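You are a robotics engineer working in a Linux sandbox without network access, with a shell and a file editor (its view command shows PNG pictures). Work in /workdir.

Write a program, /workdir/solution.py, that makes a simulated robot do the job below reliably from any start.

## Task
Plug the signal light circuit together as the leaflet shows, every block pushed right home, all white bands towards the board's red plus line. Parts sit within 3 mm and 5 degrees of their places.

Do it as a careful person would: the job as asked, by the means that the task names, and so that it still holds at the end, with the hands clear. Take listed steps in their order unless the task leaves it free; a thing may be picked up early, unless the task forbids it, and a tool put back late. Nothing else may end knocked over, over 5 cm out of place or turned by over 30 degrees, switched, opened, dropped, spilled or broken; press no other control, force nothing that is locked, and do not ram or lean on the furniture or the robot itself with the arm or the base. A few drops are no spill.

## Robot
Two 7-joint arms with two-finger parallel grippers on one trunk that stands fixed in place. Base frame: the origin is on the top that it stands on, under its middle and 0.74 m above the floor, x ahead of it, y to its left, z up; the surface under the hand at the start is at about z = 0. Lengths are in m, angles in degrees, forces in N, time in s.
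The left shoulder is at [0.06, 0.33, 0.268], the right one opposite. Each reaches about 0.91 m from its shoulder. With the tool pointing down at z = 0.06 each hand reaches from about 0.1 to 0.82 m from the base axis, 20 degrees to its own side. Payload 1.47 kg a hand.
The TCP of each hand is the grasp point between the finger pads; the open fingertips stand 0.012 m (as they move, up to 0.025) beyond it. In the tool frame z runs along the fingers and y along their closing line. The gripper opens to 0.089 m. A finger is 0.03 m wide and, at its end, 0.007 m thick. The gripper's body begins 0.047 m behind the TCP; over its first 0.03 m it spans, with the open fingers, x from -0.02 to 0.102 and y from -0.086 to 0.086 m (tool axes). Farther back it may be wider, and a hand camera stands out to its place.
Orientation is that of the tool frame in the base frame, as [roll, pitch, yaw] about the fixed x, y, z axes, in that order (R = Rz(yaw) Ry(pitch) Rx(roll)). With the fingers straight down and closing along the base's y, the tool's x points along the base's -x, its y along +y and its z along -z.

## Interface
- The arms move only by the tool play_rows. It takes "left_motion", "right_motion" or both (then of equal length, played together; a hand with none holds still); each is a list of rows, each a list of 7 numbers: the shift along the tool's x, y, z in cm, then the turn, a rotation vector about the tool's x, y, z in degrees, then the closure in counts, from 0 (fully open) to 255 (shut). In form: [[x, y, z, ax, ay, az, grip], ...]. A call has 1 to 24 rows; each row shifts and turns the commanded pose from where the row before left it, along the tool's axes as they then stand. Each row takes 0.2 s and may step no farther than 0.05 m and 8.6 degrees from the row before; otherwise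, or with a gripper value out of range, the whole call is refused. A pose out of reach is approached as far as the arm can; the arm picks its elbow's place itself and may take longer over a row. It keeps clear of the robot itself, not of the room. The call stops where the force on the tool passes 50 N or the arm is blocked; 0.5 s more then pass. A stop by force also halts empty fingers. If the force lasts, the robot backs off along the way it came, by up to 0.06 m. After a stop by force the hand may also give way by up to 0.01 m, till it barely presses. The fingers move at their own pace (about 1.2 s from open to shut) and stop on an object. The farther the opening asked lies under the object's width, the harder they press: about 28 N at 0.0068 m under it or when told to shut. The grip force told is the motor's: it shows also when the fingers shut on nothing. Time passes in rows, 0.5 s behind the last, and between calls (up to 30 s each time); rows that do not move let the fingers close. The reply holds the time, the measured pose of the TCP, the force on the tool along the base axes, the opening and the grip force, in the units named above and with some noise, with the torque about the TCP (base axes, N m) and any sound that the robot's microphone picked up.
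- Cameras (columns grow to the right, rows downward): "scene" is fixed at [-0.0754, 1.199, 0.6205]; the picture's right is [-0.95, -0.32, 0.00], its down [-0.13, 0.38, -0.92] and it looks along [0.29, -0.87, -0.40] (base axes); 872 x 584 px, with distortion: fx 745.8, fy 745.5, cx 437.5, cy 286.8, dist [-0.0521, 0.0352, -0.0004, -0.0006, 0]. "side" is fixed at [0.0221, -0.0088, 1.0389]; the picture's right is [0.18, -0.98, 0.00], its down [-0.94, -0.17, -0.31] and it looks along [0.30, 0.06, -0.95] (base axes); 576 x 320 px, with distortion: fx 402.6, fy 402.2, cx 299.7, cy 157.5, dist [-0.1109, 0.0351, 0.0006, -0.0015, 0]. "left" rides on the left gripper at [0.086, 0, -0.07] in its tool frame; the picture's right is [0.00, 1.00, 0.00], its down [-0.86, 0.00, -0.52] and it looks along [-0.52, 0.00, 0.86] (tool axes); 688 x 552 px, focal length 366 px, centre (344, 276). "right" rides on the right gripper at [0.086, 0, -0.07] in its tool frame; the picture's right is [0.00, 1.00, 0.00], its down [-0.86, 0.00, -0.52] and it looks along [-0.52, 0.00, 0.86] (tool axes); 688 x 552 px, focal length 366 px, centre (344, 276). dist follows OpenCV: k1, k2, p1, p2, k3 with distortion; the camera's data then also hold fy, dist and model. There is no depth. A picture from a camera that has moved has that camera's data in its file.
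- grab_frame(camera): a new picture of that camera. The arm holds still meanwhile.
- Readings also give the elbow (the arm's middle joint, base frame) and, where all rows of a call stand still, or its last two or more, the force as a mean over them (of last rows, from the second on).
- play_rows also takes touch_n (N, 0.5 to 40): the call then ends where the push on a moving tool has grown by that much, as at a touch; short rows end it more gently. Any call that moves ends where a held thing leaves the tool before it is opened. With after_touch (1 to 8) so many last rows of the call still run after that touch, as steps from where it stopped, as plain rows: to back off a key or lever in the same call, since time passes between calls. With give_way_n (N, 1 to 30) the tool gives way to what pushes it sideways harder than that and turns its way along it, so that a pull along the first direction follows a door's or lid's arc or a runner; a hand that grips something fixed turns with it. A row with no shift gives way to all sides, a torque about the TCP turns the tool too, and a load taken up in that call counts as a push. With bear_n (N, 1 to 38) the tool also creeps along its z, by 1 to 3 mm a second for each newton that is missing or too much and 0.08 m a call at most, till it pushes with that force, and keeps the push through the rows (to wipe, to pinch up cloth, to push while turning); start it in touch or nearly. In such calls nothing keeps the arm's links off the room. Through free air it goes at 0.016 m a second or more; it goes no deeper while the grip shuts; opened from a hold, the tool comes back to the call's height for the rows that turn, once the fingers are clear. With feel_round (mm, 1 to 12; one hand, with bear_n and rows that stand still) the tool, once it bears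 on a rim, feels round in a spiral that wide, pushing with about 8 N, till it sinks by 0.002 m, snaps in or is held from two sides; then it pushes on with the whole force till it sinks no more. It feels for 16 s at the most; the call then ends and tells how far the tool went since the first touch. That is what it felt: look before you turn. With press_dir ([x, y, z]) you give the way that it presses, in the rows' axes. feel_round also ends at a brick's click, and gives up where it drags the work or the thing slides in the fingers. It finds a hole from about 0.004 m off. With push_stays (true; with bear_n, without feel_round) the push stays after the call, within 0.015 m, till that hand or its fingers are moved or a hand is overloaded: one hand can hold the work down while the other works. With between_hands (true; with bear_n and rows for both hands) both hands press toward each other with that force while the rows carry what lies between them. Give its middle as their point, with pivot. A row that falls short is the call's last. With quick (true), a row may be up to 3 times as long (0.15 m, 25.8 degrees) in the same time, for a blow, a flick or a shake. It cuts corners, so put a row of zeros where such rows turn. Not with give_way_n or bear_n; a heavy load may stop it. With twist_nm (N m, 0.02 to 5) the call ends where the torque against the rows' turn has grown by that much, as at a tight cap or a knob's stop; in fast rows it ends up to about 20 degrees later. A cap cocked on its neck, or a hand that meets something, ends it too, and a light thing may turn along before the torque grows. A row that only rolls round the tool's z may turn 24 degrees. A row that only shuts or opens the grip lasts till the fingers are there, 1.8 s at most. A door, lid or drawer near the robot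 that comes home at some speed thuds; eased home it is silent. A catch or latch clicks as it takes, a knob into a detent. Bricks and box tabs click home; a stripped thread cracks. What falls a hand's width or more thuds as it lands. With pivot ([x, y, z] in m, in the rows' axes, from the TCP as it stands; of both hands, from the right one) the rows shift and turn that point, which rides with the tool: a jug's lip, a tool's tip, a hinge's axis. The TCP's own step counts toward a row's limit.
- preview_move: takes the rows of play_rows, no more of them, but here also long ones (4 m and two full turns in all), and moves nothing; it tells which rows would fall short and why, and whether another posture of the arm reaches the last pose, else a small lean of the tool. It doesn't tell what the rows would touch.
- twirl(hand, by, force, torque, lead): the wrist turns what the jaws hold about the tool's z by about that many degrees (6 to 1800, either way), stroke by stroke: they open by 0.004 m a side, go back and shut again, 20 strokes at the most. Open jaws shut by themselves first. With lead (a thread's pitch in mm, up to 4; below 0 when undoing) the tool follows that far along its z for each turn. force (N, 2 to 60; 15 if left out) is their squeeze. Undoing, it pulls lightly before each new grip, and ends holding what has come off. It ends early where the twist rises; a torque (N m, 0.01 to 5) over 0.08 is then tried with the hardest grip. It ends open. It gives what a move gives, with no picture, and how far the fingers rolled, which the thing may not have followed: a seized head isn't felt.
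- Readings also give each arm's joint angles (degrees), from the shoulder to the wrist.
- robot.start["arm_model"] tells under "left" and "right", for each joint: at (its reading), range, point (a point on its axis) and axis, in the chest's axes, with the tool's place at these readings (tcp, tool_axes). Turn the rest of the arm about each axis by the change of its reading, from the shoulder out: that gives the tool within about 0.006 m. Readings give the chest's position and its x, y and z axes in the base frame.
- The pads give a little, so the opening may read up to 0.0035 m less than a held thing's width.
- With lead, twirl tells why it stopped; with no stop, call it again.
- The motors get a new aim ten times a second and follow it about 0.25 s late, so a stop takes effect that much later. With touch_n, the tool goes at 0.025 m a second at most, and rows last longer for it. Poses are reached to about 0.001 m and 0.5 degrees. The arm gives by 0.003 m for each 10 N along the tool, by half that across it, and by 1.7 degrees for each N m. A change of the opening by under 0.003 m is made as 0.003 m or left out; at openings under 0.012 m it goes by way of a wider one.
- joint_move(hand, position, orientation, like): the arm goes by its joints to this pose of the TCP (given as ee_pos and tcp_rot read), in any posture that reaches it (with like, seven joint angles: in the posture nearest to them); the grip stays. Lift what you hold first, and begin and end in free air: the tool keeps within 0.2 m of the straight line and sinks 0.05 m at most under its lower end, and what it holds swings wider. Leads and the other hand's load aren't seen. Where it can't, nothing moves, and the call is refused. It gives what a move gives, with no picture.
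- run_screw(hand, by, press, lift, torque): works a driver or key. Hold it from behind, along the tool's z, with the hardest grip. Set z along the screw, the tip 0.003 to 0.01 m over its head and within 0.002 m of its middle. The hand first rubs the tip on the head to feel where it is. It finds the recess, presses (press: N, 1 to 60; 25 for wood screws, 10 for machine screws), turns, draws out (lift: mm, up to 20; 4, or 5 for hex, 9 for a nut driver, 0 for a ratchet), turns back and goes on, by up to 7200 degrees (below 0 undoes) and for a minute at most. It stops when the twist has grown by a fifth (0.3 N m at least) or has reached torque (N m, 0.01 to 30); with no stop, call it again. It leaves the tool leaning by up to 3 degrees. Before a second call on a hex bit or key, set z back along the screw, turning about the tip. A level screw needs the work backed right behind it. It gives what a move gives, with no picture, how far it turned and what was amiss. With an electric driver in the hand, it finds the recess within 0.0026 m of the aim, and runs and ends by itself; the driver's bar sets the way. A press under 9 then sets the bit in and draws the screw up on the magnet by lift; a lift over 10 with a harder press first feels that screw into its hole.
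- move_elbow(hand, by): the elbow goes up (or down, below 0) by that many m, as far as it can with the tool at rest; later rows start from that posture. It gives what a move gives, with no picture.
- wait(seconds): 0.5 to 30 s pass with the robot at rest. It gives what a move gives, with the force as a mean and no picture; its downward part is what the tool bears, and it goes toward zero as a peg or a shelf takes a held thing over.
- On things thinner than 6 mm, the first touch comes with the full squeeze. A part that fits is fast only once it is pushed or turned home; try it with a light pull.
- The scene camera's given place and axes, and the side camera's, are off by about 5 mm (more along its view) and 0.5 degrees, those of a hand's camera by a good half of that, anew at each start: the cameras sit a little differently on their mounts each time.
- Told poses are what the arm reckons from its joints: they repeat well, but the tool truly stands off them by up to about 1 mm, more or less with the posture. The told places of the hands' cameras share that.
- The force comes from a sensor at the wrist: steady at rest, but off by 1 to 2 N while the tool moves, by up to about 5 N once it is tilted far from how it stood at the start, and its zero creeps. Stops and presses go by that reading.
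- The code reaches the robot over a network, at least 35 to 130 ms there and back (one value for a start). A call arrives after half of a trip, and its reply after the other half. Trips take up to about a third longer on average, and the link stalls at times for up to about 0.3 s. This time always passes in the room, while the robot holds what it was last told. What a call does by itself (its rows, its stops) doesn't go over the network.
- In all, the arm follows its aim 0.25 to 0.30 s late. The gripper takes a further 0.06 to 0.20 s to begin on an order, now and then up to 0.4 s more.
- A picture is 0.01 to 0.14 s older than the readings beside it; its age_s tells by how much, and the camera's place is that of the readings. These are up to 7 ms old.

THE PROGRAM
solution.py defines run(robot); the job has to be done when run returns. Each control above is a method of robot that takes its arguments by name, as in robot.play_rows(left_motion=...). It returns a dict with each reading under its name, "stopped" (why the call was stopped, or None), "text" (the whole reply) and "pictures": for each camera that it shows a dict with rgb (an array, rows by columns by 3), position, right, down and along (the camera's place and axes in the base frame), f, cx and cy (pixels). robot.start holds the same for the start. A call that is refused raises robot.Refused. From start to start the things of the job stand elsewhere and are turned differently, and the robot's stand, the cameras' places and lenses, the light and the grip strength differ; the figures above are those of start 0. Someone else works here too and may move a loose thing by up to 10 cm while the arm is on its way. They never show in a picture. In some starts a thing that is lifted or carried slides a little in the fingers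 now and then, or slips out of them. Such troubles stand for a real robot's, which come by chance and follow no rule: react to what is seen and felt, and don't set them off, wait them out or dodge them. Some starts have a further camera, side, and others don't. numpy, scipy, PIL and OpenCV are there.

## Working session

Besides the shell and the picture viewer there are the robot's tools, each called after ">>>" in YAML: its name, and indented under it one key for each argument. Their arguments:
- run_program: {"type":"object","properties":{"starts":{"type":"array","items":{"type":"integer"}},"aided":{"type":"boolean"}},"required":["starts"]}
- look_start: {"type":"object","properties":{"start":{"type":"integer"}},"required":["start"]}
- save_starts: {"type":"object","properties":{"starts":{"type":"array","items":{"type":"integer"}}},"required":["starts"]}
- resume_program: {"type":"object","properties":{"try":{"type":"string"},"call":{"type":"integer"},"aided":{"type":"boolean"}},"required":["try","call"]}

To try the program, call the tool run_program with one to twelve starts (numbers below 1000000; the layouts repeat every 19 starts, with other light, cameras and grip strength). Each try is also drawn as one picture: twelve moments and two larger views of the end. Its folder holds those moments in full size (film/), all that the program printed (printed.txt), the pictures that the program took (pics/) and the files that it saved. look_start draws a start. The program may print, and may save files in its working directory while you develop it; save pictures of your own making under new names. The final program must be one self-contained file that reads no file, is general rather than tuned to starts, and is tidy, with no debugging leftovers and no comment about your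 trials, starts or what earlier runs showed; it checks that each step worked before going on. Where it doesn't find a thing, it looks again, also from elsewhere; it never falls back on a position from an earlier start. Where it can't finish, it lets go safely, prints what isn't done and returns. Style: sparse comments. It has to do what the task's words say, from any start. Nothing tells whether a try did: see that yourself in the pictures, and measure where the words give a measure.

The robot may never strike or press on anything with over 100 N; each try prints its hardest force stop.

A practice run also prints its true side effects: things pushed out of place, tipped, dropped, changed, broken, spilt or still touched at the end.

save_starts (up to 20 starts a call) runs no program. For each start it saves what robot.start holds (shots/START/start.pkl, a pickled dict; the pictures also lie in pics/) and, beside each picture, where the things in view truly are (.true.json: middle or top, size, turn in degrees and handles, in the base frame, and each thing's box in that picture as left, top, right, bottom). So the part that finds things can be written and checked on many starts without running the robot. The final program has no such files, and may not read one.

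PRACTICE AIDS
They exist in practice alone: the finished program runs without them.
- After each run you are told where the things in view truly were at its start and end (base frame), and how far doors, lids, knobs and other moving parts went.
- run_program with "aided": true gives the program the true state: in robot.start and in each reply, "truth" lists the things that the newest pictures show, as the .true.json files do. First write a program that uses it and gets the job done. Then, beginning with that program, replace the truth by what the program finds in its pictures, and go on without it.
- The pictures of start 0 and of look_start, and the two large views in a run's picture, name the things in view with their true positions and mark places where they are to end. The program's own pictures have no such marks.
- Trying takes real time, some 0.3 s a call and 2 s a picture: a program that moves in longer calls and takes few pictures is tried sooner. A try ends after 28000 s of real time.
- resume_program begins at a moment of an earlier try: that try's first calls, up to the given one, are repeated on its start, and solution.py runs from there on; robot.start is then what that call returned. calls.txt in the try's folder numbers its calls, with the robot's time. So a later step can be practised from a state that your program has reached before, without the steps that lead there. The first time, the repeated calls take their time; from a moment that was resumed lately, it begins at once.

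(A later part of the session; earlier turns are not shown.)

```bash
cd /workdir && cat src/50_grips.py
```

```text
# ---------------------------------------------------------------- choosing how to take a block

# The tool's pose is in the block's frame. A block is held to "plug" it in, to "pass" it on or to "shift" it.
Grip = namedtuple("Grip", "cost use tool width opening")
Pick = namedtuple("Pick", "cost arm block grip way")
USE_COST = {"plug": 0.0, "pass": 1.5, "shift": 4.0}
AWKWARD = 3.8


def contact(shape, axis):
    """The width of a block along this axis, and the points of its middle plane behind which pads can bear."""
    body = shape.boxes[0]
    if axis == 2:
        level = shape.bounds.frame[2, 3]
        return 2 * shape.bounds.half[2], np.array([(x, y, level) for x in (-0.002, 0.002) for y in (-0.0115, 0.0115)])
    spans = [[0] if a == axis else np.linspace(-h, h, 9) * 0.9 for a, h in enumerate(body.half)]
    return 2 * body.half[axis], grid(*spans) + shape.middle


def face_grip(flip):
    """The plain grip from above, on the two broad faces."""
    return Grip(0.0, "plug", shift(z=0.004 + tip_depth(0.021)) @ turn("z", 90 + flip) @ TOOL_DOWN, 0.021, 0.033)


def end_grip(T):
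    """The plain grip from above on the two ends of a lying block, with the camera over the pins."""
    side = np.sign(T[2, 0])
    axes = np.array([(0, 0, -1), (0, -side, 0), (-side, 0, 0)]).T
    return Grip(0.0, "pass", pose((side * 0.017, 0, 0.008), axes), 0.036, 0.048)


def leaves_room(tools, least=0.0015):
    """Which grips on a block's ends leave room for the other hand's face grip."""
    taker = face_grip(0)
    return gripper_gap(tools, 0.036, [box.moved(taker.tool) for box in gripper_boxes(taker.opening)]) > least


def grips(block, boxes):
    """For each way in which the open fingers get round the block, the best grip."""
    up, found = block.pose[2, :3], []
    for axis, angle, flip in itertools.product(range(3), range(0, 360, 15), (1, -1)):
        across = flip * np.eye(3)[axis]
        along = np.roll([0, math.cos(math.radians(angle)), math.sin(math.radians(angle))], axis)
        lean = math.degrees(math.acos(np.clip(-along @ up, -1, 1)))
        if lean > 50 or abs(up[axis]) > 0.6:
            continue
        axes = np.array([np.cross(across, along), across, along]).T
        width, points = contact(block.shape, axis)
        ends = points.mean(0) + grid(np.arange(-15, 16, 3), [0], (13, 10, 7, 5, 2, -1, -4)) * MM @ axes.T
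        tools = np.array([pose(end - along * tip_depth(width), axes) for end in ends])
        on_pad = (points - ends[:, None]) @ axes
        share = ((np.abs(on_pad[..., 0]) < 0.0145) & (on_pad[..., 2] < -0.0005)).mean(1)
        cost = 1 - share + 0.3 * (lean / 30) ** 2 + 15 * np.abs(on_pad[..., 0].mean(1))
        use, usable = "shift", share > (0.99 if axis == 2 else 0.22)
        if axis < 2 and along[2] < -0.7:
            use, cost = "plug", cost + 3 * (1 + along[2]) + 1.2 * axis
            usable &= ends[:, 2] - 0.015 * abs(axes[2, 0]) > 0.0035
        elif axis == 1 and axes[2, 0] < -0.8 and along[2] > -0.3:
            use = "pass"
            usable &= leaves_room(tools)
        tools, options = tools[usable], []
        for margin, extra in ((0.006, 0), (0.004, 0.05), (0.0025, 0.5)) if len(tools) else ():
            opening = min(width + 2 * margin, FULL_WIDTH)
            room = np.minimum(*(gripper_gap(block.pose @ tools, w, boxes) for w in (opening, width + 0.005)))
            total = np.where(room > 0.0014, cost[usable] + extra + 300 * np.maximum(0, 0.0024 - room), np.inf)
            options.append(Grip(total.min() + USE_COST[use], use, tools[total.argmin()], width, opening))
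        found += sorted((grip for grip in options if np.isfinite(grip.cost)), key=lambda grip: grip.cost)[:1]
    return found


def presses(block):
    """Poses of the shut fingertips on the back of a lying block, the flat ones first."""
    back = flat_pose(*block.middle + (0, 0, 0.0105), math.degrees(math.atan2(*block.pose[1::-1, 1])))
    leans = [turn(axis, sign * lean) @ pose(sign * np.array(edge)) for lean in (15, 30, 40) for sign in (1, -1)
             for axis, edge in (("x", (0, 0.007, 0)), ("y", (-0.015, 0, 0)))]
    for lean, along, heading in itertools.product([pose(), *leans], (0, 0.005, -0.005), (0, 180, 90, 270)):
        yield back @ shift(along) @ turn("z", heading) @ lean @ shift(z=tip_depth(0)) @ TOOL_DOWN


def raised(tool, load=None):
    """The pose straight above, at which the fingers and what they hold can travel."""
    balls = gripper_balls(0.03) if load is None else np.vstack([gripper_balls(0.03), load])
    return shift(z=max(0.02, TRAVEL_HEIGHT - (apply(tool, balls[:, :3])[:, 2] - balls[:, 3]).min())) @ tool


def cheapest(options):
    return min((option for option in options if option), key=lambda option: option[0], default=None)


class Planner:
    def __init__(self, mover, world):
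        self.mover, self.world = mover, world
        self.arms = list(mover.arms.values())
        self.tried = []

    def doubt(self, tool):
        """A pose of the tool that has been tried in vain counts as dearer."""
        return 1.5 * sum(gap(tool, T)[0] < 0.01 and gap(tool, T)[1] < 10 for T in self.tried)

    def way_in(self, arm, tool, opening):
        near = tool @ shift(z=-0.03)
        return self.mover.reach(arm, [raised(near), near, tool], opening)

    def way_down(self, arm, block, tool, width, places):
        """The cost and the way of putting the block at the easiest of these places, and that place."""
        load, options = block.balls(inverse(tool)), []
        for T in places:
            if gripper_gap((T @ tool)[None], width + 0.008, self.world.surroundings(T[:3, 3], block))[0] > 0.0005:
                way = self.mover.reach(arm, [raised(T @ tool, load), T @ tool], width, load)
                options.append(way and (way.cost + self.doubt(T @ tool), way, T))
        return cheapest(options)

    def seats(self, block, slot):
        return [self.world.board @ flat_pose(*slot, 0, flip) for flip in ((0,) if banded(block.kind) else (0, 180))]

    def pick(self, blocks, slot, uses=tuple(USE_COST)):
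        """The cheapest of all ways to take one of these blocks."""
        options = [(grip.cost + self.doubt(block.pose @ grip.tool), block, grip) for block in blocks
                   for grip in grips(block, self.world.surroundings(block.middle)) if grip.use in uses]
        best = None
        for (cost, block, grip), arm in itertools.product(sorted(options, key=lambda option: option[0]), self.arms):
            if best and cost > best.cost:
                break
            way = self.way_in(arm, block.pose @ grip.tool, grip.opening)
            if way and grip.use == "plug":
                then = self.way_down(arm, block, grip.tool, grip.width, self.seats(block, slot))
            elif way and grip.use == "shift":
                then = self.free_spot(arm, block, grip.tool, grip.width, block.pose)
            else:
                then = way and (0.0,)
            best = cheapest([best, then and Pick(cost + way.cost + then[0], arm, block, grip, way)])
        return best

    def passable(self, block, T):
        """Whether a block that lay at T could be taken by its ends."""
        grip = end_grip(T)
        return (gripper_gap((T @ grip.tool)[None], grip.opening, self.world.walls(T[:3, 3], block))[0] > 0.003
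                and any(way and way.cost < 1 for way in (self.way_in(arm, T @ grip.tool, grip.opening) for arm in self.arms)))

    def slides(self, block, walls, turns):
        """Free straight paths, as moves of the whole, that take a lying block to where it is passable; best first."""
        middle, grip = block.middle, end_grip(block.pose)
        steps = grid(*[np.arange(-11, 12) * 0.014] * 2, [0], [0], [0], np.radians(turns))
        for top, half in self.world.supports()[1:]:
            if over(top, half, middle[None])[0]:
                steps = steps[over(top, half, middle + steps[:, :3], -0.012)]
        room = gripper_gap(pose(middle) @ twist(steps) @ pose(-middle) @ block.pose @ grip.tool, grip.opening, walls)
        effort = np.linalg.norm(steps * (1, 1, 0, 0, 0, 0.06), axis=1) + 6 * np.maximum(0, 0.010 - room)
        for k in np.argsort(effort):
            path = pose(middle) @ twist(np.linspace(0, steps[k], 12)) @ pose(-middle)
            if room[k] > 0.003 and steps[k].any():
                gaps = box_gaps(path @ block.pose, block.shape.boxes, walls).min(1)
                if gaps.min() > min(gaps[0] - 0.0005, 0.002) and self.passable(block, path[-1] @ block.pose):
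                    yield path

    def drag(self, block):
        """An arm and its way that slide a lying block into the open by the fingertips on its back."""
        if abs(block.pose[2, 0]) < 0.97:
            return None
        walls = self.world.walls(block.middle, block)
        tools = [tool for tool in sorted(presses(block), key=self.doubt) if gripper_gap(tool[None], 0, walls)[0] > 0.002]
        options = ((arm, tool, self.mover.reach(arm, [raised(tool), tool], 0)) for tool in tools for arm in self.arms)
        options = list(itertools.islice((option for option in options if option[2]), 12))
        upright = any(tool[2, 2] < -0.99 for _, tool, _ in options)
        paths = self.slides(block, walls, (0, -20, 20, -40, 40) if upright else (0,))
        for path in itertools.islice(paths, 12 if options else 0):
            best = None
            for rank, (arm, tool, way) in enumerate(options):
                if (path[-1, 0, 0] > 0.99 or tool[2, 2] < -0.99) and gripper_gap(path @ tool, 0, walls).min() > 0.002:
                    way = self.mover.reach(arm, [*way.poses, *(path[3::4] @ tool)], 0)
                    best = cheapest([best, way and Pick(way.cost + 0.1 * rank, arm, block, None, way)])
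            if best:
                return best
        return None

    def free_spot(self, arm, block, tool, width, T):
        """Where to lay a block that is now at T. One held by its faces is stood on its pins, to tip over."""
        others = [*self.world.obstacles(block), *STAND, *FEET]
        upright = abs(tool[0, 1]) > 0.7
        rests = RESTS[(np.abs(RESTS[:, 2, 2 if upright else 0]) > 0.9) & ((RESTS @ tool)[:, 2, 2] < -0.6)]
        spots = grid(np.arange(0.15, 0.43, 0.02), np.arange(-0.36, 0.37, 0.02), [0.01])
        spots = spots[np.min([box.distance(spots) for box in others], 0) > 0.042]
        places = np.array([shift(x, y) @ rest for x, y, _ in spots for rest in rests]).reshape(-1, 4, 4)
        if not len(places):
            return None
        fingers = np.vstack([box.corners() for box in gripper_boxes(width)[:6:5]])
        places[:, 2, 3] -= np.minimum(apply(places, block.shape.bounds.corners())[..., 2].min(1),
                                      apply(places @ tool, fingers)[..., 2].min(1) - 0.002)
        places = places[box_gaps(places, [block.shape.bounds], others)[:, 0] > 0.022]
        turned = np.linalg.norm(places[:, :3, :3] - T[:3, :3], axis=(1, 2))
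        effort = 5 * np.linalg.norm(places[:, :3, 3] - T[:3, 3], axis=1) + 0.1 * turned + 3 * np.abs(places[:, 1, 3])
        for place in places[np.argsort(effort)][:90:3]:
            down = self.way_down(arm, block, tool, width, [place])
            if down and (upright or self.passable(block, place)):
                return down
        return None

    def meeting(self, giver, tool, takes):
        """Where the hands meet in a V: cost, the giver's way, the taker's way and which of these grips it uses."""
        taker, side, best = self.mover.other(giver), SIDE[giver.name], None
        for x, z, tilt, yaw in ((0.32, 0.22, 45, 0), (0.30, 0.24, 30, 0), (0.28, 0.26, 45, 25), (0.28, 0.26, 45, -25)):
            T = flat_pose(x, 0, z, yaw) @ turn("x", side * tilt) @ turn("z", -90 * side * np.sign(tool[0, 2]))
            give = self.mover.reach(giver, [T @ tool, T @ tool @ shift(z=-0.07)], 0.046)
            for grip in takes if give else ():
                take = self.mover.reach(taker, [T @ grip.tool @ shift(z=-back) for back in (0.075, 0.03, 0)], grip.opening)
                best = cheapest([best, take and (grip.cost + give.cost + take.cost + self.doubt(T @ tool), give, take, grip)])
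            if best and best[0] < 1.5:
                break
        return best

    def passing(self, giver, slot):
        taker, block, takes = self.mover.other(giver), giver.block, []
        for grip in (face_grip(0), face_grip(180)):
            then = self.way_down(taker, block, grip.tool, grip.width, self.seats(block, slot))
            takes += [grip._replace(cost=then[0])] if then else []
        return self.meeting(giver, inverse(giver.hold), takes)

    def showing(self, holder):
        return self.meeting(self.mover.other(holder), end_grip(turn("y", -90)).tool, [face_grip(0), face_grip(180)])
```

```bash
cd /workdir && cat src/60_job.py
```

```text
# ---------------------------------------------------------------- the job

# Where a hand's camera looks from: x, y towards its own side, z, and the turn of the tool about the vertical.
SURVEY = ((0.19, 0.10, 0.31, 0), (0.19, 0.32, 0.31, 0), (0.35, 0.32, 0.31, 0), (0.35, 0.10, 0.31, 0))
FURTHER = ((0.33, 0.04, 0.27, 150), (0.33, 0.22, 0.27, 180), (0.33, 0.42, 0.27, -150), (0.26, 0.36, 0.27, 60),
           (0.27, 0.20, 0.25, 0), (0.30, 0.0, 0.25, -30))
PIN = 0.015
ATTEMPTS = 14


def squared(tool, grip, T):
    """The pose in the tool's frame of a block at T, once the pads have squared it."""
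    error = inverse(tool) @ T @ grip.tool
    return twist([error[0, 3], 0, error[2, 3], 0, rotvec(error[:3, :3])[1], 0]) @ inverse(grip.tool)


def height_of(arm):
    """How far above the board the block in this hand is."""
    return (arm.pose @ arm.hold)[2, 3] - BOARD_TOP


class Job:
    def __init__(self, robot):
        self.robot, self.world = robot, World()
        self.mover = Mover(robot, self.world.obstacles)
        self.planner = Planner(self.mover, self.world)
        self.arms = list(self.mover.arms.values())
        self.calibrated = self.surveyed = False

    # Looking

    def look(self, arm):
        self.mover.rest()
        other = self.mover.other(arm)
        screens = [box.moved(other.pose) for box in gripper_boxes(other.width)]
        return View(self.robot.grab_frame(camera=arm.name)["pictures"][arm.name], arm, screens)

    def look_from(self, arm, tools):
        views = []
        for tool in tools:
            try:
                self.mover.visit(arm, tool)
            except NoWay:
                continue
            views.append(self.look(arm))
            views[-1].screens += [box for holder in self.arms for box in holder.held_boxes()]
        return views

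    def look_round(self, places):
        views = []
        for arm in self.arms:
            if arm.block is None and arm.closure:
                self.mover.set_width(arm, FULL_WIDTH + 0.002)
            side, eye = SIDE[arm.name], turn("y", 15) @ TOOL_DOWN @ pose(-arm.mount[:3, 3])
            views += self.look_from(arm, [flat_pose(x, side * y, z, side * yaw) @ eye for x, y, z, yaw in places])
        return views

    def over_board(self, yaws):
        return [flat_pose(*self.world.board[:2, 3], 0.145, yaw) @ TOOL_DOWN @ shift(-0.02) for yaw in yaws]

    def survey(self, kind, slot):
        """Find the board, the racks, the leaflet and the loose blocks afresh."""
        world = self.world
        views = self.look_round(SURVEY)
        if not world.find_board(views):
            views = self.look_round(FURTHER)
            if not world.find_board(views):
                raise Trouble("the board was not found")
        world.blocks = [block for block in world.blocks if block.slot]
        world.find_leaflet(views)
        if not self.calibrated:
            near = [view for arm in self.arms for view in self.look_from(arm, self.over_board((60, 180, -60)))]
            self.calibrated = world.calibrate(views + near)
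        if not self.calibrated or not world.track_board(views):
            raise Trouble("the pictures of the board do not agree")
        world.find_racks(views)
        world.find_leaflet(views)
        world.find_blocks(views)
        if not (world.spare(kind) or world.held or world.at(slot)):
            world.find_blocks(views + self.look_round(FURTHER))
        self.surveyed = True

    def check_grip(self, arm):
        if arm.block and abs(arm.width - arm.grip.width) > 0.004:
            kind = arm.block.kind
            self.world.held.remove(arm.block)
            arm.block = None
            raise Trouble(f"the {kind} is not in the {arm.name} hand")

    def check_hold(self, arm, views):
        """See how the block sits between the pads. One picture tells only how far it has sunk."""
        self.check_grip(arm)
        shape, T = arm.block.shape, arm.pose @ arm.hold
        for scale, count in ((1, 240), (0.25, 120)):
            spread, axes = ((0, 0, 4, 0, 0, 0), None) if len(views) == 1 else ((4, 0, 4, 0, 10, 0), arm.pose[:3, :3])
            T = refine(shape, views, T, scale * np.array(spread), axes, (), 6, count)
        arm.hold = inverse(arm.pose) @ T

    def inspect(self, arm):
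        """Show the block's pins to the other hand's camera."""
        viewer, plan = self.mover.other(arm), self.planner.showing(arm)
        if plan:
            _, watch, show, _ = plan
            self.mover.visit(arm, show.poses[-1], show.postures[-1])
            if self.mover.travel(viewer, watch.poses[-1], watch.postures[-1]):
                self.check_hold(arm, [self.look(viewer), self.look(arm)])

    # Handling

    def hover(self, pick):
        """Go above the block and see that it is still there."""
        arm, block, way = pick.arm, pick.block, pick.way
        self.planner.tried.append(way.poses[-1 if pick.grip else 1])
        self.mover.set_width(arm, pick.grip.opening if pick.grip else 0)
        self.mover.visit(arm, way.poses[0], way.postures[0], way.postures[1:])
        before = block.pose
        if not self.world.find_again(self.look(arm), block) or gap(before, block.pose)[0] > 0.004:
            raise Trouble(f"the {block.kind} is not where it was")
        if gap(before, block.pose)[1] > 12:
            raise NoWay(f"the {block.kind} is turned another way")

    def close_on(self, arm, block, grip):
        tool = block.pose @ grip.tool
        self.mover.must_slide(arm, tool @ shift(z=-0.03), touch_n=6)
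        self.mover.must_slide(arm, tool, 0.01, touch_n=6)
        hold = squared(arm.pose, grip, block.pose)
        self.mover.set_width(arm, 0)
        if abs(arm.width - grip.width) > 0.003:
            self.mover.set_width(arm, grip.opening)
            raise Trouble(f"the {arm.name} hand did not get hold of the {block.kind}")
        arm.block, arm.grip, arm.hold = block, grip, hold

    def take(self, pick):
        self.hover(pick)
        self.close_on(pick.arm, pick.block, pick.grip)
        self.world.blocks.remove(pick.block)
        self.world.held.append(pick.block)

    def lift(self, arm):
        self.mover.must_slide(arm, raised(arm.aim, arm.load), 0.015)
        self.check_grip(arm)

    def let_go(self, arm, T, slot=None):
        block, arm.block = arm.block, None
        self.mover.set_width(arm, arm.grip.width + 0.008)
        self.world.held.remove(block)
        self.world.blocks.append(block)
        block.pose, block.slot = T, slot
        self.lift(arm)

    def carry(self, arm, way):
        self.mover.visit(arm, way.poses[0], way.postures[0], way.postures[1:])
        self.check_grip(arm)

    def drag(self, pick):
        arm, block, before = pick.arm, pick.block, pick.block.pose
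        self.hover(pick)
        begin, end = (block.pose @ inverse(before) @ T for T in (pick.way.poses[1], pick.way.poses[-1]))
        self.mover.must_slide(arm, shift(z=0.005) @ begin, touch_n=6)
        if self.mover.slide(arm, shift(z=-0.009) @ arm.aim, 0.003, touch_n=3):
            raise Trouble(f"the fingertips did not meet the {block.kind}")
        self.mover.slide(arm, end @ inverse(begin) @ arm.aim, 0.003, bear_n=8, press_dir=(-begin[2, :3]).tolist())
        arm.aim, block.pose = arm.pose, end @ inverse(begin) @ block.pose
        self.lift(arm)
        if not self.world.find_again(self.look(arm), block):
            raise Trouble(f"the {block.kind} did not follow the fingertips")

    def fetch(self, kind, slot):
        blocks = self.world.in_the_way(slot) or self.world.spare(kind)
        pick = self.planner.pick(blocks, slot)
        drag = (pick is None or pick.cost > AWKWARD) and cheapest(self.planner.drag(block) for block in blocks)
        if drag:
            self.drag(drag)
        elif pick:
            self.take(pick)
            self.lift(pick.arm)
        else:
            raise Trouble(f"there is no way to take the {kind}" if blocks else f"the {kind} was not found")

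    def put_down(self, arm):
        block = arm.block
        down = self.planner.free_spot(arm, block, inverse(arm.hold), arm.grip.width, arm.pose @ arm.hold)
        if down is None:
            raise Trouble(f"there is no place to put the {block.kind} down")
        _, way, place = down
        self.carry(arm, way)
        self.mover.slide(arm, shift(z=-0.002) @ way.poses[-1], 0.01, touch_n=4)
        self.let_go(arm, place)
        self.surveyed = abs(place[2, 0]) > 0.9 and self.world.find_again(self.look(arm), block)

    def hand_over(self, giver, slot):
        taker, block = self.mover.other(giver), giver.block
        plan = self.planner.passing(giver, slot)
        if plan is None:
            return self.put_down(giver)
        _, give, take, grip = plan
        self.planner.tried.append(give.poses[0])
        self.mover.set_width(taker, grip.opening)
        self.carry(giver, give)
        if not self.mover.travel(taker, take.poses[0], take.postures[0]):
            raise NoWay(f"the {taker.name} arm found no way to the other hand")
        self.check_hold(giver, [self.look(giver), self.look(taker)])
        if not leaves_room(inverse(giver.hold)[None], -0.003)[0]:
            return self.put_down(giver)
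        block.pose = giver.pose @ giver.hold
        try:
            self.close_on(taker, block, grip)
        except Trouble:
            self.mover.slide(taker, take.poses[0], 0.01, touch_n=10)
            raise
        giver.block = None
        self.mover.set_width(giver, 0.046)
        self.mover.must_slide(giver, giver.aim @ shift(z=-0.07), 0.01, touch_n=10)
        self.check_hold(taker, [self.look(giver), self.look(taker)])

    def plug(self, arm, slot):
        block, world = arm.block, self.world
        down = self.planner.way_down(arm, block, inverse(arm.hold), arm.grip.width, self.planner.seats(block, slot))
        if down is None or world.in_the_way(slot):
            return self.put_down(arm)
        _, way, seat = down
        seat = inverse(world.board) @ seat
        self.planner.tried.append(way.poses[-1])
        self.carry(arm, way)
        view = self.look(arm)
        self.check_hold(arm, [view])
        if not world.track_board([view], arm.held_boxes()):
            raise Trouble("the board is not where it was")
        seat = world.board @ seat
        arrived = self.mover.slide(arm, shift(z=PIN + 0.006) @ seat @ inverse(arm.hold), touch_n=6)
        if not arrived and height_of(arm) > PIN + 0.012:
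            raise Trouble(f"the {block.kind} met something above the board")
        if not self.push_home(arm, seat, slot):
            self.lift(arm)
            self.inspect(arm)

    def push(self, arm, force):
        """Push the block straight down with this force, then ease off. Returns whether it snapped in."""
        loaded = self.mover.slide(arm, shift(z=-max(height_of(arm), 0) - 0.016) @ arm.aim, 0.003, touch_n=force)
        snapped = "snap" in self.mover.text
        if loaded:
            self.mover.slide(arm, pose(arm.pose[:3, 3], arm.aim[:3, :3]))
        self.check_grip(arm)
        return snapped

    def push_home(self, arm, seat, slot):
        """Push till the block snaps in, and let go. Returns False, still holding it, if the pins find no holes."""
        block, snapped = arm.block, self.push(arm, 22)
        if not snapped and height_of(arm) > 0.009:
            self.mover.play(arm, np.zeros((2, 6)), bear_n=20, feel_round=5, press_dir=(-arm.aim[2, :3]).tolist())
            arm.aim, snapped = arm.pose, "snap" in self.mover.text
            if not snapped and height_of(arm) > 0.009:
                return False
        if not snapped or height_of(arm) > 0.003:
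            snapped |= self.push(arm, 32)
        self.let_go(arm, seat, slot)
        height = self.world.seat_height([self.look(arm)], block)
        if height is None and not snapped:
            self.world.blocks.remove(block)
            raise Trouble(f"the {block.kind} is not in its place")
        block.home = height is None or height < (0.003 if snapped else 0.0015)
        return True

    def press_again(self, block):
        slot, seat = block.slot, block.pose
        pick = self.planner.pick([block], slot, ("plug",))
        if pick is None:
            raise Trouble(f"there is no way to press on the {block.kind}")
        block.slot = None
        self.take(pick)
        if not self.push_home(pick.arm, seat, slot):
            self.lift(pick.arm)

    # The steps

    def advance(self, kind, slot):
        """Do the next thing that this step needs."""
        arm, placed = next((arm for arm in self.arms if arm.block), None), self.world.at(slot)
        if not self.surveyed:
            self.survey(kind, slot)
        elif arm is None:
            self.press_again(placed) if placed else self.fetch(kind, slot)
        elif arm.block.kind != kind or arm.grip.use == "shift":
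            self.put_down(arm)
        elif arm.grip.use == "pass":
            self.hand_over(arm, slot)
        else:
            self.plug(arm, slot)

    def recover(self):
        """Get the hands up and find out what they hold."""
        self.mover.rest()
        for arm in self.arms:
            if arm.block and abs(arm.width - arm.grip.width) > 0.004:
                self.world.held.remove(arm.block)
                arm.block, self.surveyed = None, False
            goal = raised(arm.aim, arm.load)
            if goal[2, 3] - arm.aim[2, 3] > 0.021:
                self.mover.slide(arm, goal, 0.01, touch_n=25)

    def attempt(self, action, *arguments):
        try:
            action(*arguments)
        except Trouble as trouble:
            print(f"Starting afresh: {trouble}.")
            self.surveyed &= isinstance(trouble, NoWay)
            self.recover()

    def do_step(self, kind, slot):
        self.planner.tried.clear()
        for _ in range(ATTEMPTS):
            if not self.world.done(slot):
                self.attempt(self.advance, kind, slot)
        return self.world.done(slot)

    def check_board(self):
        """See that every block stands right home in its place."""
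        world = self.world
        arm = self.mover.arms["left" if world.board[1, 3] > 0 else "right"]
        views = self.look_from(arm, self.over_board((180, 60, -60)))
        if not world.track_board(views):
            self.surveyed = False
            raise Trouble("the board is not where it was")
        for block in world.blocks:
            height = world.seat_height(views, block)
            block.home = height is not None and height < 0.002

    def left_to_do(self):
        return [kind for kind, slot in CIRCUIT if not self.world.done(slot)]

    def run(self):
        for arm in self.arms:
            x, _, z = arm.aim[:3, 3]
            self.mover.slide(arm, shift(min(-0.03, 0.33 - x), 0, min(-0.01, 0.25 - z)) @ arm.aim, 0.04)
        for _ in range(2):
            if not all(self.do_step(kind, slot) for kind, slot in CIRCUIT):
                break
            self.attempt(self.check_board)
            if not self.left_to_do():
                break
        for arm in self.arms * 2:
            if arm.block:
                self.attempt(self.put_down, arm)
        print(f"Not done: {', '.join(self.left_to_do())}." if self.left_to_do() else "The circuit is complete.")


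def run(robot):
    Job(robot).run()
```

```bash
cd /workdir && cat src/30_shapes.py src/35_view.py
```

```text
# ---------------------------------------------------------------- what the things look like

# Hue (degrees), saturation and value: each range fades out over the margin that follows it.
COLOURS = {"red": ((-15, 8, 6), (0.45, 1, 0.15), (45, 255, 20)),
           "orange": ((19, 34, 4), (0.60, 1, 0.10), (50, 255, 20)),
           "yellow": ((41, 60, 4), (0.62, 1, 0.10), (50, 255, 20)),
           "green": ((105, 160, 20), (0.35, 1, 0.15), (35, 255, 15)),
           "purple": ((265, 305, 15), (0.30, 1, 0.12), (35, 255, 15)),
           "sky": ((190, 216, 12), (0.22, 1, 0.14), (30, 255, 15)),
           "navy": ((205, 235, 12), (0.32, 1, 0.14), (35, 255, 15)),
           "beige": ((33, 52, 10), (0.22, 0.55, 0.10), (60, 255, 25)),
           "white": ((0, 360, 1), (0, 0.13, 0.09), (110, 255, 35)),
           "paper": ((0, 360, 1), (0, 0.22, 0.08), (70, 255, 25)),
           "black": ((0, 360, 1), (0, 0.22, 0.14), (0, 75, 25)),
           "metal": ((0, 360, 1), (0, 0.18, 0.10), (70, 255, 30))}
CHANNEL = {name: k for k, name in enumerate(COLOURS)}
EDGE_WAYS = 8


class Shape:
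    """Sample points on the faces and edges of a thing. A part is (colour, low, high, round axis), in mm."""

    def __init__(self, parts, step, mark=0):
        self.boxes = [Box(pose(), np.array(low) * MM, np.array(high) * MM) for _, low, high, _ in parts]
        self.cores = [np.array([b.frame[:3, 3] + s * b.half * (1 if axis is None else
                                                                np.where(np.arange(3) == axis, 1, 0.75))
                                for s in (-1, 1)]) for b, (*_, axis) in zip(self.boxes, parts)]
        rows = []
        for k, (box, (colour, *_, axis)) in enumerate(zip(self.boxes, parts)):
            pitch = min(step * MM, max(box.half.min(), 0.45 * step * MM))
            faces = self.box_faces(box.half, pitch) if axis is None else self.rod_faces(box.half, axis, pitch)
            groups = [(*face, CHANNEL[colour]) for face in faces]
            if axis is None:
                groups += [(*edge, -1) for edge in self.box_edges(box.half, 0.8 * step * MM)]
            rows += [np.c_[p + box.frame[:3, 3], np.broadcast_to(d, p.shape), np.tile((size, channel, k), (len(p), 1))]
                     for p, d, size, channel in groups]
        rows = np.vstack(rows)
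        inside = [((rows[:, :3] > low) & (rows[:, :3] < high)).all(1) for low, high in self.cores]
        rows = rows[~np.any(inside, 0)].astype(np.float32)
        self.points, self.ways, self.sizes = rows[:, :3], rows[:, 3:6], rows[:, 6]
        self.channel, self.part = rows[:, 7].astype(int), rows[:, 8].astype(int)
        self.edge = self.channel < 0
        self.mark, self.mark_colour = mark, parts[mark][0]
        self.middle = self.boxes[0].frame[:3, 3]
        self.mark_middle = self.boxes[mark].frame[:3, 3]
        corners = np.vstack([box.corners() for box in self.boxes])
        self.bounds, self.top = Box(pose(), corners.min(0), corners.max(0)), corners[:, 2].max()

    @staticmethod
    def cells(half, pitch):
        count = max(1, round(2 * half / pitch))
        return (np.arange(count) + 0.5) * 2 * half / count - half

    def box_faces(self, half, pitch):
        for axis, sign in itertools.product(range(3), (-1, 1)):
            points = grid(*[[sign * (h + 1e-4)] if a == axis else self.cells(h, pitch) for a, h in enumerate(half)])
            yield points, sign * np.eye(3)[axis], 4e6 * half.prod() / half[axis] / len(points)

    def box_edges(self, half, pitch):
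        for axis in range(3):
            along = self.cells(half[axis], pitch)
            points = grid(*[along if a == axis else [-h - 1e-4, h + 1e-4] for a, h in enumerate(half)])
            yield points, np.eye(3)[axis], min(2.5, half.min() / MM / 2) * 2 * half[axis] / MM / len(along)

    def rod_faces(self, half, axis, pitch):
        radius, along = half[axis - 1], self.cells(half[axis], pitch)
        count = max(6, round(2 * math.pi * radius / pitch))
        for angle in np.arange(count) * 2 * math.pi / count:
            normal = np.roll([0, math.cos(angle), math.sin(angle)], axis)
            area = 4e6 * math.pi * radius * half[axis] / count / len(along)
            yield radius * normal + np.outer(along, np.eye(3)[axis]), normal, area
        for points, normal, area in self.box_faces(half, pitch):
            if normal[axis]:
                yield points[np.linalg.norm(np.delete(points, axis, 1), axis=1) < radius], normal, area


def block_parts(kind):
    """The parts of a block and the one to look for; z = 0 under the body, the band towards +y."""
    colour, *_ = kind.split()
    paint = {"resistor": "beige", "link": "purple", "fuse": "white", "battery": "orange"}.get(
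        kind, "black" if "button" in kind else colour)
    height = 18 if kind == "battery" else 22
    parts = [(paint, (-10.5, -18, 0), (10.5, 18, height), None)]
    if kind == "battery":
        parts += [(paint, (-8.8, -16.3, 18), (8.8, 10.2, 64), None)]
    elif kind == "resistor":
        parts += [("sky", (-3.3, -9, 22.2), (3.3, 9, 28.8), 1)]
    elif kind == "fuse":
        parts += [("metal", (-3, -11.5, 22), (3, 11.5, 29), None)]
    elif kind == "link":
        parts += [("metal", (-1.6, -11, 26.8), (1.6, 11, 30), None)]
    elif "button" in kind:
        parts += [(colour, (-6.5, -6.5, 25), (6.5, 6.5, 29), 2), ("metal", (-8, -8, 22), (8, 8, 25), 2)]
    else:
        parts += [(colour, (-5, -5, 22), (5, 5, 35.7), 2)]
    if banded(kind):
        parts += [("white", (-10.7, 10.5, 0.36 * height), (10.7, 18.2, height + 0.2), None)]
    parts += [("metal", (-1.7, y - 1.7, -15), (1.7, y + 1.7, 0), None) for y in (-9.5, 9.5)]
    return parts, int(kind in ("resistor", "battery") or "button" in kind)


def banded(kind):
    return kind == "battery" or "light" in kind


# The leaflet's steps: which block goes where on the board, whose y points to the red line.
COLUMNS, ROWS = (-0.096, -0.026, 0.035, 0.096), (0.052, 0.0, -0.052)
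CIRCUIT = [(kind, (x, y))
           for x, colour in zip(COLUMNS[1:], ("green", "red", "yellow"))
           for kind, y in zip((colour + " light", "resistor", colour + " button"), ROWS)]
CIRCUIT += [(kind, (COLUMNS[0], y)) for kind, y in zip(("link", "fuse", "battery"), ROWS)]
KINDS = [kind for kind, _ in CIRCUIT]
BLOCKS = {kind: Shape(parts, 3.0, mark) for kind in KINDS for parts, mark in [block_parts(kind)]}

BOARD_TOP, RACK_TOP = 0.028, 0.022
RACK_SLOTS = grid((-0.032, 0.032), (-0.058, 0, 0.058))
# The frames of the board and the racks lie on their tops.
FIXTURES = {"board": Shape([("white", (-135, -100, -28), (135, 100, 0), None)], 7),
            "black": Shape([("black", (-64, -92, -22), (64, 92, 0), None)], 5),
            "navy": Shape([("navy", (-64, -92, -22), (64, 92, 0), None)], 5)}
PRINT_STEP = 0.0004
LANDMARKS = np.vstack([grid(COLUMNS, [y + d for y in ROWS for d in (-0.0095, 0.0095)]),
                       grid(COLUMNS, (-0.0798, 0.0798)), [(-0.118, 0.0798)]])


def print_darkness(x, y):
    """How dark the board's print is at these places on it."""
    def bar(cx, cy, wide, high):
        return np.maximum(np.abs(x - cx) - wide / 2, np.abs(y - cy) - high / 2)

    def ink(distance):
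        return np.clip(0.5 - distance / 0.0006, 0, 1)

    layers = [ink(bar(0, s * 0.0798, 0.193, 0.0023)) * 0.75 for s in (-1, 1)]
    layers += [ink(bar(-0.118, *size)) * 0.75
               for size in ((0.0798, 0.02, 0.004), (0.0798, 0.004, 0.02), (-0.0798, 0.02, 0.004))]
    for cx in COLUMNS:
        layers += [ink(bar(cx, s * cy, 0.0015, high)) * 0.8
                   for s in (-1, 1) for cy, high in ((0.0705, 0.018), (0.026, 0.033))]
        for cy in ROWS:
            layers += [ink(np.abs(bar(cx, cy, 0.0235, 0.0385)) - 0.0003) * 0.5]
            layers += [ink(np.hypot(x - cx, y - cy - d) - 0.0025) for d in (-0.0095, 0.0095)]
    return np.max(layers, 0).astype(np.float32)


def patch(centre, reach, step):
    """A square raster of points (x, y, 0) round the centre, y by rows."""
    side = np.arange(-round(reach / step), round(reach / step) + 1) * step
    x, y = np.meshgrid(centre[0] + side, centre[1] + side)
    return np.stack([x, y, 0 * x], -1)


PRINTS = [print_darkness(*patch(mark, 0.0068, PRINT_STEP)[..., :2].transpose(2, 0, 1)) for mark in LANDMARKS]


# ---------------------------------------------------------------- seeing

def colour_table():
    """For each 6-bit RGB value, how well it fits each colour."""
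    rgb = (grid(*[np.arange(64) * 4 + 2] * 3)[None] / 255).astype(np.float32)
    hue, saturation, value = cv2.cvtColor(rgb, cv2.COLOR_RGB2HSV)[0].T
    saturation, value = saturation * value / (value + 0.02), 255 * value
    table = []
    for (h0, h1, fade), *ranges in COLOURS.values():
        fit = np.clip(1 - (np.abs((hue - (h0 + h1) / 2 + 180) % 360 - 180) - (h1 - h0) / 2) / fade, 0, 1)
        for level, (low, high, fade) in zip((saturation, value), ranges):
            fit *= np.clip(1 - np.maximum(low - level, level - high) / fade, 0, 1)
        table.append(fit)
    return np.array(table, np.float32)


COLOUR_TABLE = colour_table()


def blocked(points, eye, low, high):
    """Which points a box hides from the eye; all in the box's axes."""
    ray = 1 / (eye - points + 1e-9)
    a, b = (low - points) * ray, (high - points) * ray
    enter, leave = np.minimum(a, b).max(-1), np.maximum(a, b).min(-1)
    return (leave > np.maximum(enter, 0)) & (enter < 1)


class View:
    """A picture of a hand's camera, as maps of colour fit, colour evidence and edge evidence."""

    def __init__(self, picture, arm, screens=()):
        self.arm, self.screens = arm, list(screens)
        self.told, self.opening = arm.pose @ arm.mount, arm.width
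        self.f, self.centre = float(picture["f"]), np.array([picture["cx"], picture["cy"]], np.float32) - 0.5
        self.picture = picture["rgb"]
        self.develop()

    def develop(self):
        rgb = cv2.GaussianBlur((self.picture * self.arm.gains).clip(0, 255).astype(np.uint8), (0, 0), 0.6)
        self.grey = rgb[..., 1].copy()
        self.height, self.width = self.grey.shape
        self.open = self.past_fingers()
        r, g, b = (rgb.astype(np.int32) >> 2).transpose(2, 0, 1)
        fits = COLOUR_TABLE[:, r * 4096 + g * 64 + b] * self.open
        around = (int(self.f * 0.08 / max(self.told[2, 3] - 0.02, 0.1)),) * 2
        share = cv2.blur(self.open, around) + 1e-3
        maps = [fit - 0.4 - 0.6 * cv2.blur(fit, around) / share for fit in fits]
        light = np.log(cv2.GaussianBlur(rgb.astype(np.float32), (0, 0), 0.6) + 25)
        dx, dy = (cv2.Sobel(light, -1, *way, scale=1 / 8) for way in ((1, 0), (0, 1)))
        xx, xy, yy = (cv2.transform(product, np.full((1, 3), 1 / 3)) for product in (dx * dx, dx * dy, dy * dy))
        for angle in np.arange(EDGE_WAYS) * math.pi / EDGE_WAYS:
            c, s = math.cos(angle), math.sin(angle)
            along, across = c * c * xx + 2 * c * s * xy + s * s * yy, s * s * xx - 2 * c * s * xy + c * c * yy
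            strength = np.sqrt(np.maximum(across - 2 * along, 0))
            maps.append(1.25 * strength / (strength + 0.035) - 0.25)
        self.fits = (255 * fits).astype(np.uint8)
        self.maps = (127.5 * np.array(maps) * self.open + 128).clip(0, 255).astype(np.uint8)

    @property
    def pose(self):
        return self.told @ self.arm.camera_error

    def past_fingers(self):
        mask = np.zeros((self.height, self.width), np.uint8)
        mask[2:-22, 2:-2] = 1
        eye = inverse(self.arm.mount @ self.arm.camera_error)
        for box in gripper_boxes(self.opening)[:10]:
            points = apply(eye, box.skin(0.01))
            corners = self.pixels(points[points[:, 2] > 0.02])
            if len(corners):
                hull = cv2.convexHull(corners.astype(np.int32))
                cv2.fillConvexPoly(mask, hull, 0)
                cv2.polylines(mask, [hull], True, 0, 5)
        return mask.astype(np.float32)

    def pixels(self, seen):
        return seen[..., :2] * (self.f / np.maximum(seen[..., 2:], 1e-3)) + self.centre

    def project(self, points):
        return self.pixels(apply(inverse(self.pose), points))

    def ray(self, pixel):
        return self.pose[:3, :3] @ np.r_[(pixel - self.centre) / self.f, 1]

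    def sample(self, stack, pixels, channel=0):
        u = pixels[..., 0].clip(0, self.width - 1)
        v = pixels[..., 1].clip(0, self.height - 1) + self.height * channel
        u, v = (np.atleast_2d(a).astype(np.float32) for a in (u, v))
        return cv2.remap(stack.reshape(-1, self.width), u, v, cv2.INTER_LINEAR).reshape(pixels.shape[:-1])

    def shows(self, points, screens=()):
        """Which of these points the picture shows, past the fingers and the boxes."""
        seen = self.sample(self.open, self.project(points)) > 0.9
        for box in [*self.screens, *screens]:
            local = inverse(box.frame)
            seen &= ~blocked(apply(local, points), apply(local, self.pose[None, :3, 3]), MM - box.half, box.half - MM)
        return seen

    def sight(self, shape, poses, pick=slice(None)):
        """For each pose, the weight of the shape's points in the picture and the map to read for them."""
        relative = (inverse(self.pose) @ poses).astype(np.float32)
        eye = inverse(relative)[:, None, :3, 3]
        points, ways, edge = shape.points[pick], shape.ways[pick], shape.edge[pick]
        back = eye - points
        facing = (back * ways).sum(-1) / np.sqrt((back * back).sum(-1))
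        weight = shape.sizes[pick] * np.where(edge, np.sqrt(np.maximum(1 - facing ** 2, 0)), np.maximum(facing, 0))
        for low, high in shape.cores[:2]:
            weight *= ~blocked(points, eye, low.astype(np.float32), high.astype(np.float32))
        run = self.pixels(apply(relative, points + MM * ways)) - self.pixels(apply(relative, points))
        way = np.round(np.arctan2(run[..., 1], run[..., 0]) * EDGE_WAYS / math.pi).astype(int) % EDGE_WAYS
        return weight, np.where(edge, len(COLOURS) + way, shape.channel[pick])

    def evidence(self, points, poses, channel):
        pixels = self.pixels(apply((inverse(self.pose) @ poses).astype(np.float32), points))
        return (self.sample(self.maps, pixels, channel).astype(np.float32) - 128) / 127.5

    def clear_of(self, board, mark, screens):
        return self.shows(apply(board, patch(mark, 0.006, 0.006).reshape(-1, 3)), screens).all()

    def landmarks(self, board, reach, screens=()):
        """The board's printed marks that are found within reach of their places, and their pixels."""
        found = []
        for mark, template in zip(LANDMARKS, PRINTS):
            area = apply(board, patch(mark, 0.0068 + reach, PRINT_STEP))
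            if not self.clear_of(board, mark, screens):
                continue
            match = cv2.matchTemplate(-self.sample(self.grey, self.project(area)).astype(np.float32),
                                      template, cv2.TM_CCOEFF_NORMED)
            _, best, _, (u, v) = cv2.minMaxLoc(match)
            if best > 0.75 and 0 < min(u, v) and max(u, v) < len(match) - 1:
                peak = [k + (a - c) / (2 * (a - 2 * b + c) - 1e-9)
                        for k, (a, b, c) in ((u, match[v, u - 1:u + 2]), (v, match[v - 1:v + 2, u]))]
                place = np.r_[mark + (np.array(peak) - (len(match) - 1) / 2) * PRINT_STEP, 0]
                found.append((*mark, 0, *self.project(apply(board, place[None]))[0]))
        return np.array(found).reshape(-1, 5)


def exposed(shape, view, T, screens):
    weight, channel = (a[0] for a in view.sight(shape, T[None]))
    whole = weight.sum()
    keep = np.flatnonzero(weight > 0)
    keep = keep[view.shows(apply(T, shape.points[keep]), screens)]
    return keep, weight[keep], channel[keep], whole


def refine(shape, views, T, spread, axes=None, screens=(), rounds=6, count=120):
    """The pose near T that fits the pictures best. The spread, in mm and degrees, is 0 for what stays."""
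    random = np.random.default_rng(1)
    pivot = pose(apply(T, shape.middle[None])[0], axes)
    scale = np.asarray(spread) * np.repeat([MM, math.pi / 180], 3)
    mean, width = np.zeros(6), np.eye(6)
    for k in range(rounds):
        if k % 3 == 0:
            seen = [(view, *exposed(shape, view, pivot @ twist(mean * scale) @ inverse(pivot) @ T, screens))
                    for view in views]
        steps = mean + np.vstack([np.zeros(6), random.normal(size=(count, 6)) @ width])
        poses = pivot @ twist(steps * scale) @ inverse(pivot) @ T
        scores = -2.0 * (steps ** 2 * (scale > 0)).sum(1)
        for view, keep, weight, channel, _ in seen:
            if len(keep):
                scores += view.evidence(shape.points[keep], poses, channel) @ weight
        best = steps[np.argsort(-scores)[:count // 10]]
        mean = np.average(best, 0, np.linspace(1, 0.2, len(best)))
        width = np.linalg.cholesky(np.cov(best.T) + 0.15 * width.T @ width + 1e-6 * np.eye(6)).T
    return pivot @ twist(mean * scale) @ inverse(pivot) @ T


class Match:
    """How well a shape at a pose agrees with pictures."""

    def __init__(self, shape, views, T, screens=()):
        self.pose, self.score, self.shown = T, 0.0, 0.0
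        sums, weights = np.zeros((2, len(shape.boxes) + 1))
        for view in views:
            keep, weight, channel, whole = exposed(shape, view, T, screens)
            if not len(keep):
                continue
            evidence = view.evidence(shape.points[keep], T[None], channel)[0]
            fit = view.sample(view.fits, view.project(apply(T, shape.points[keep])), shape.channel[keep].clip(0)) / 255
            group = np.where(shape.edge[keep], len(shape.boxes), shape.part[keep])
            sums += np.bincount(group, weight * np.where(shape.edge[keep], evidence, fit), len(sums))
            weights += np.bincount(group, weight, len(sums))
            self.score += float(evidence @ weight)
            self.shown += weight.sum() / whole
        self.edges = sums[-1] / (weights[-1] + 1e-6)
        self.body, self.mark = (sums[[0, shape.mark]] + 8) / (weights[[0, shape.mark]] + 16)
        self.rate = self.score / (weights.sum() + 1e-6)

    @property
    def likely(self):
        return self.shown > 0.5 and self.edges > 0.24 and self.body > 0.4 and self.mark > 0.25

    @property
    def sure(self):
        return self.likely and self.edges > 0.36 and self.body > 0.65 and self.mark > 0.38
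```

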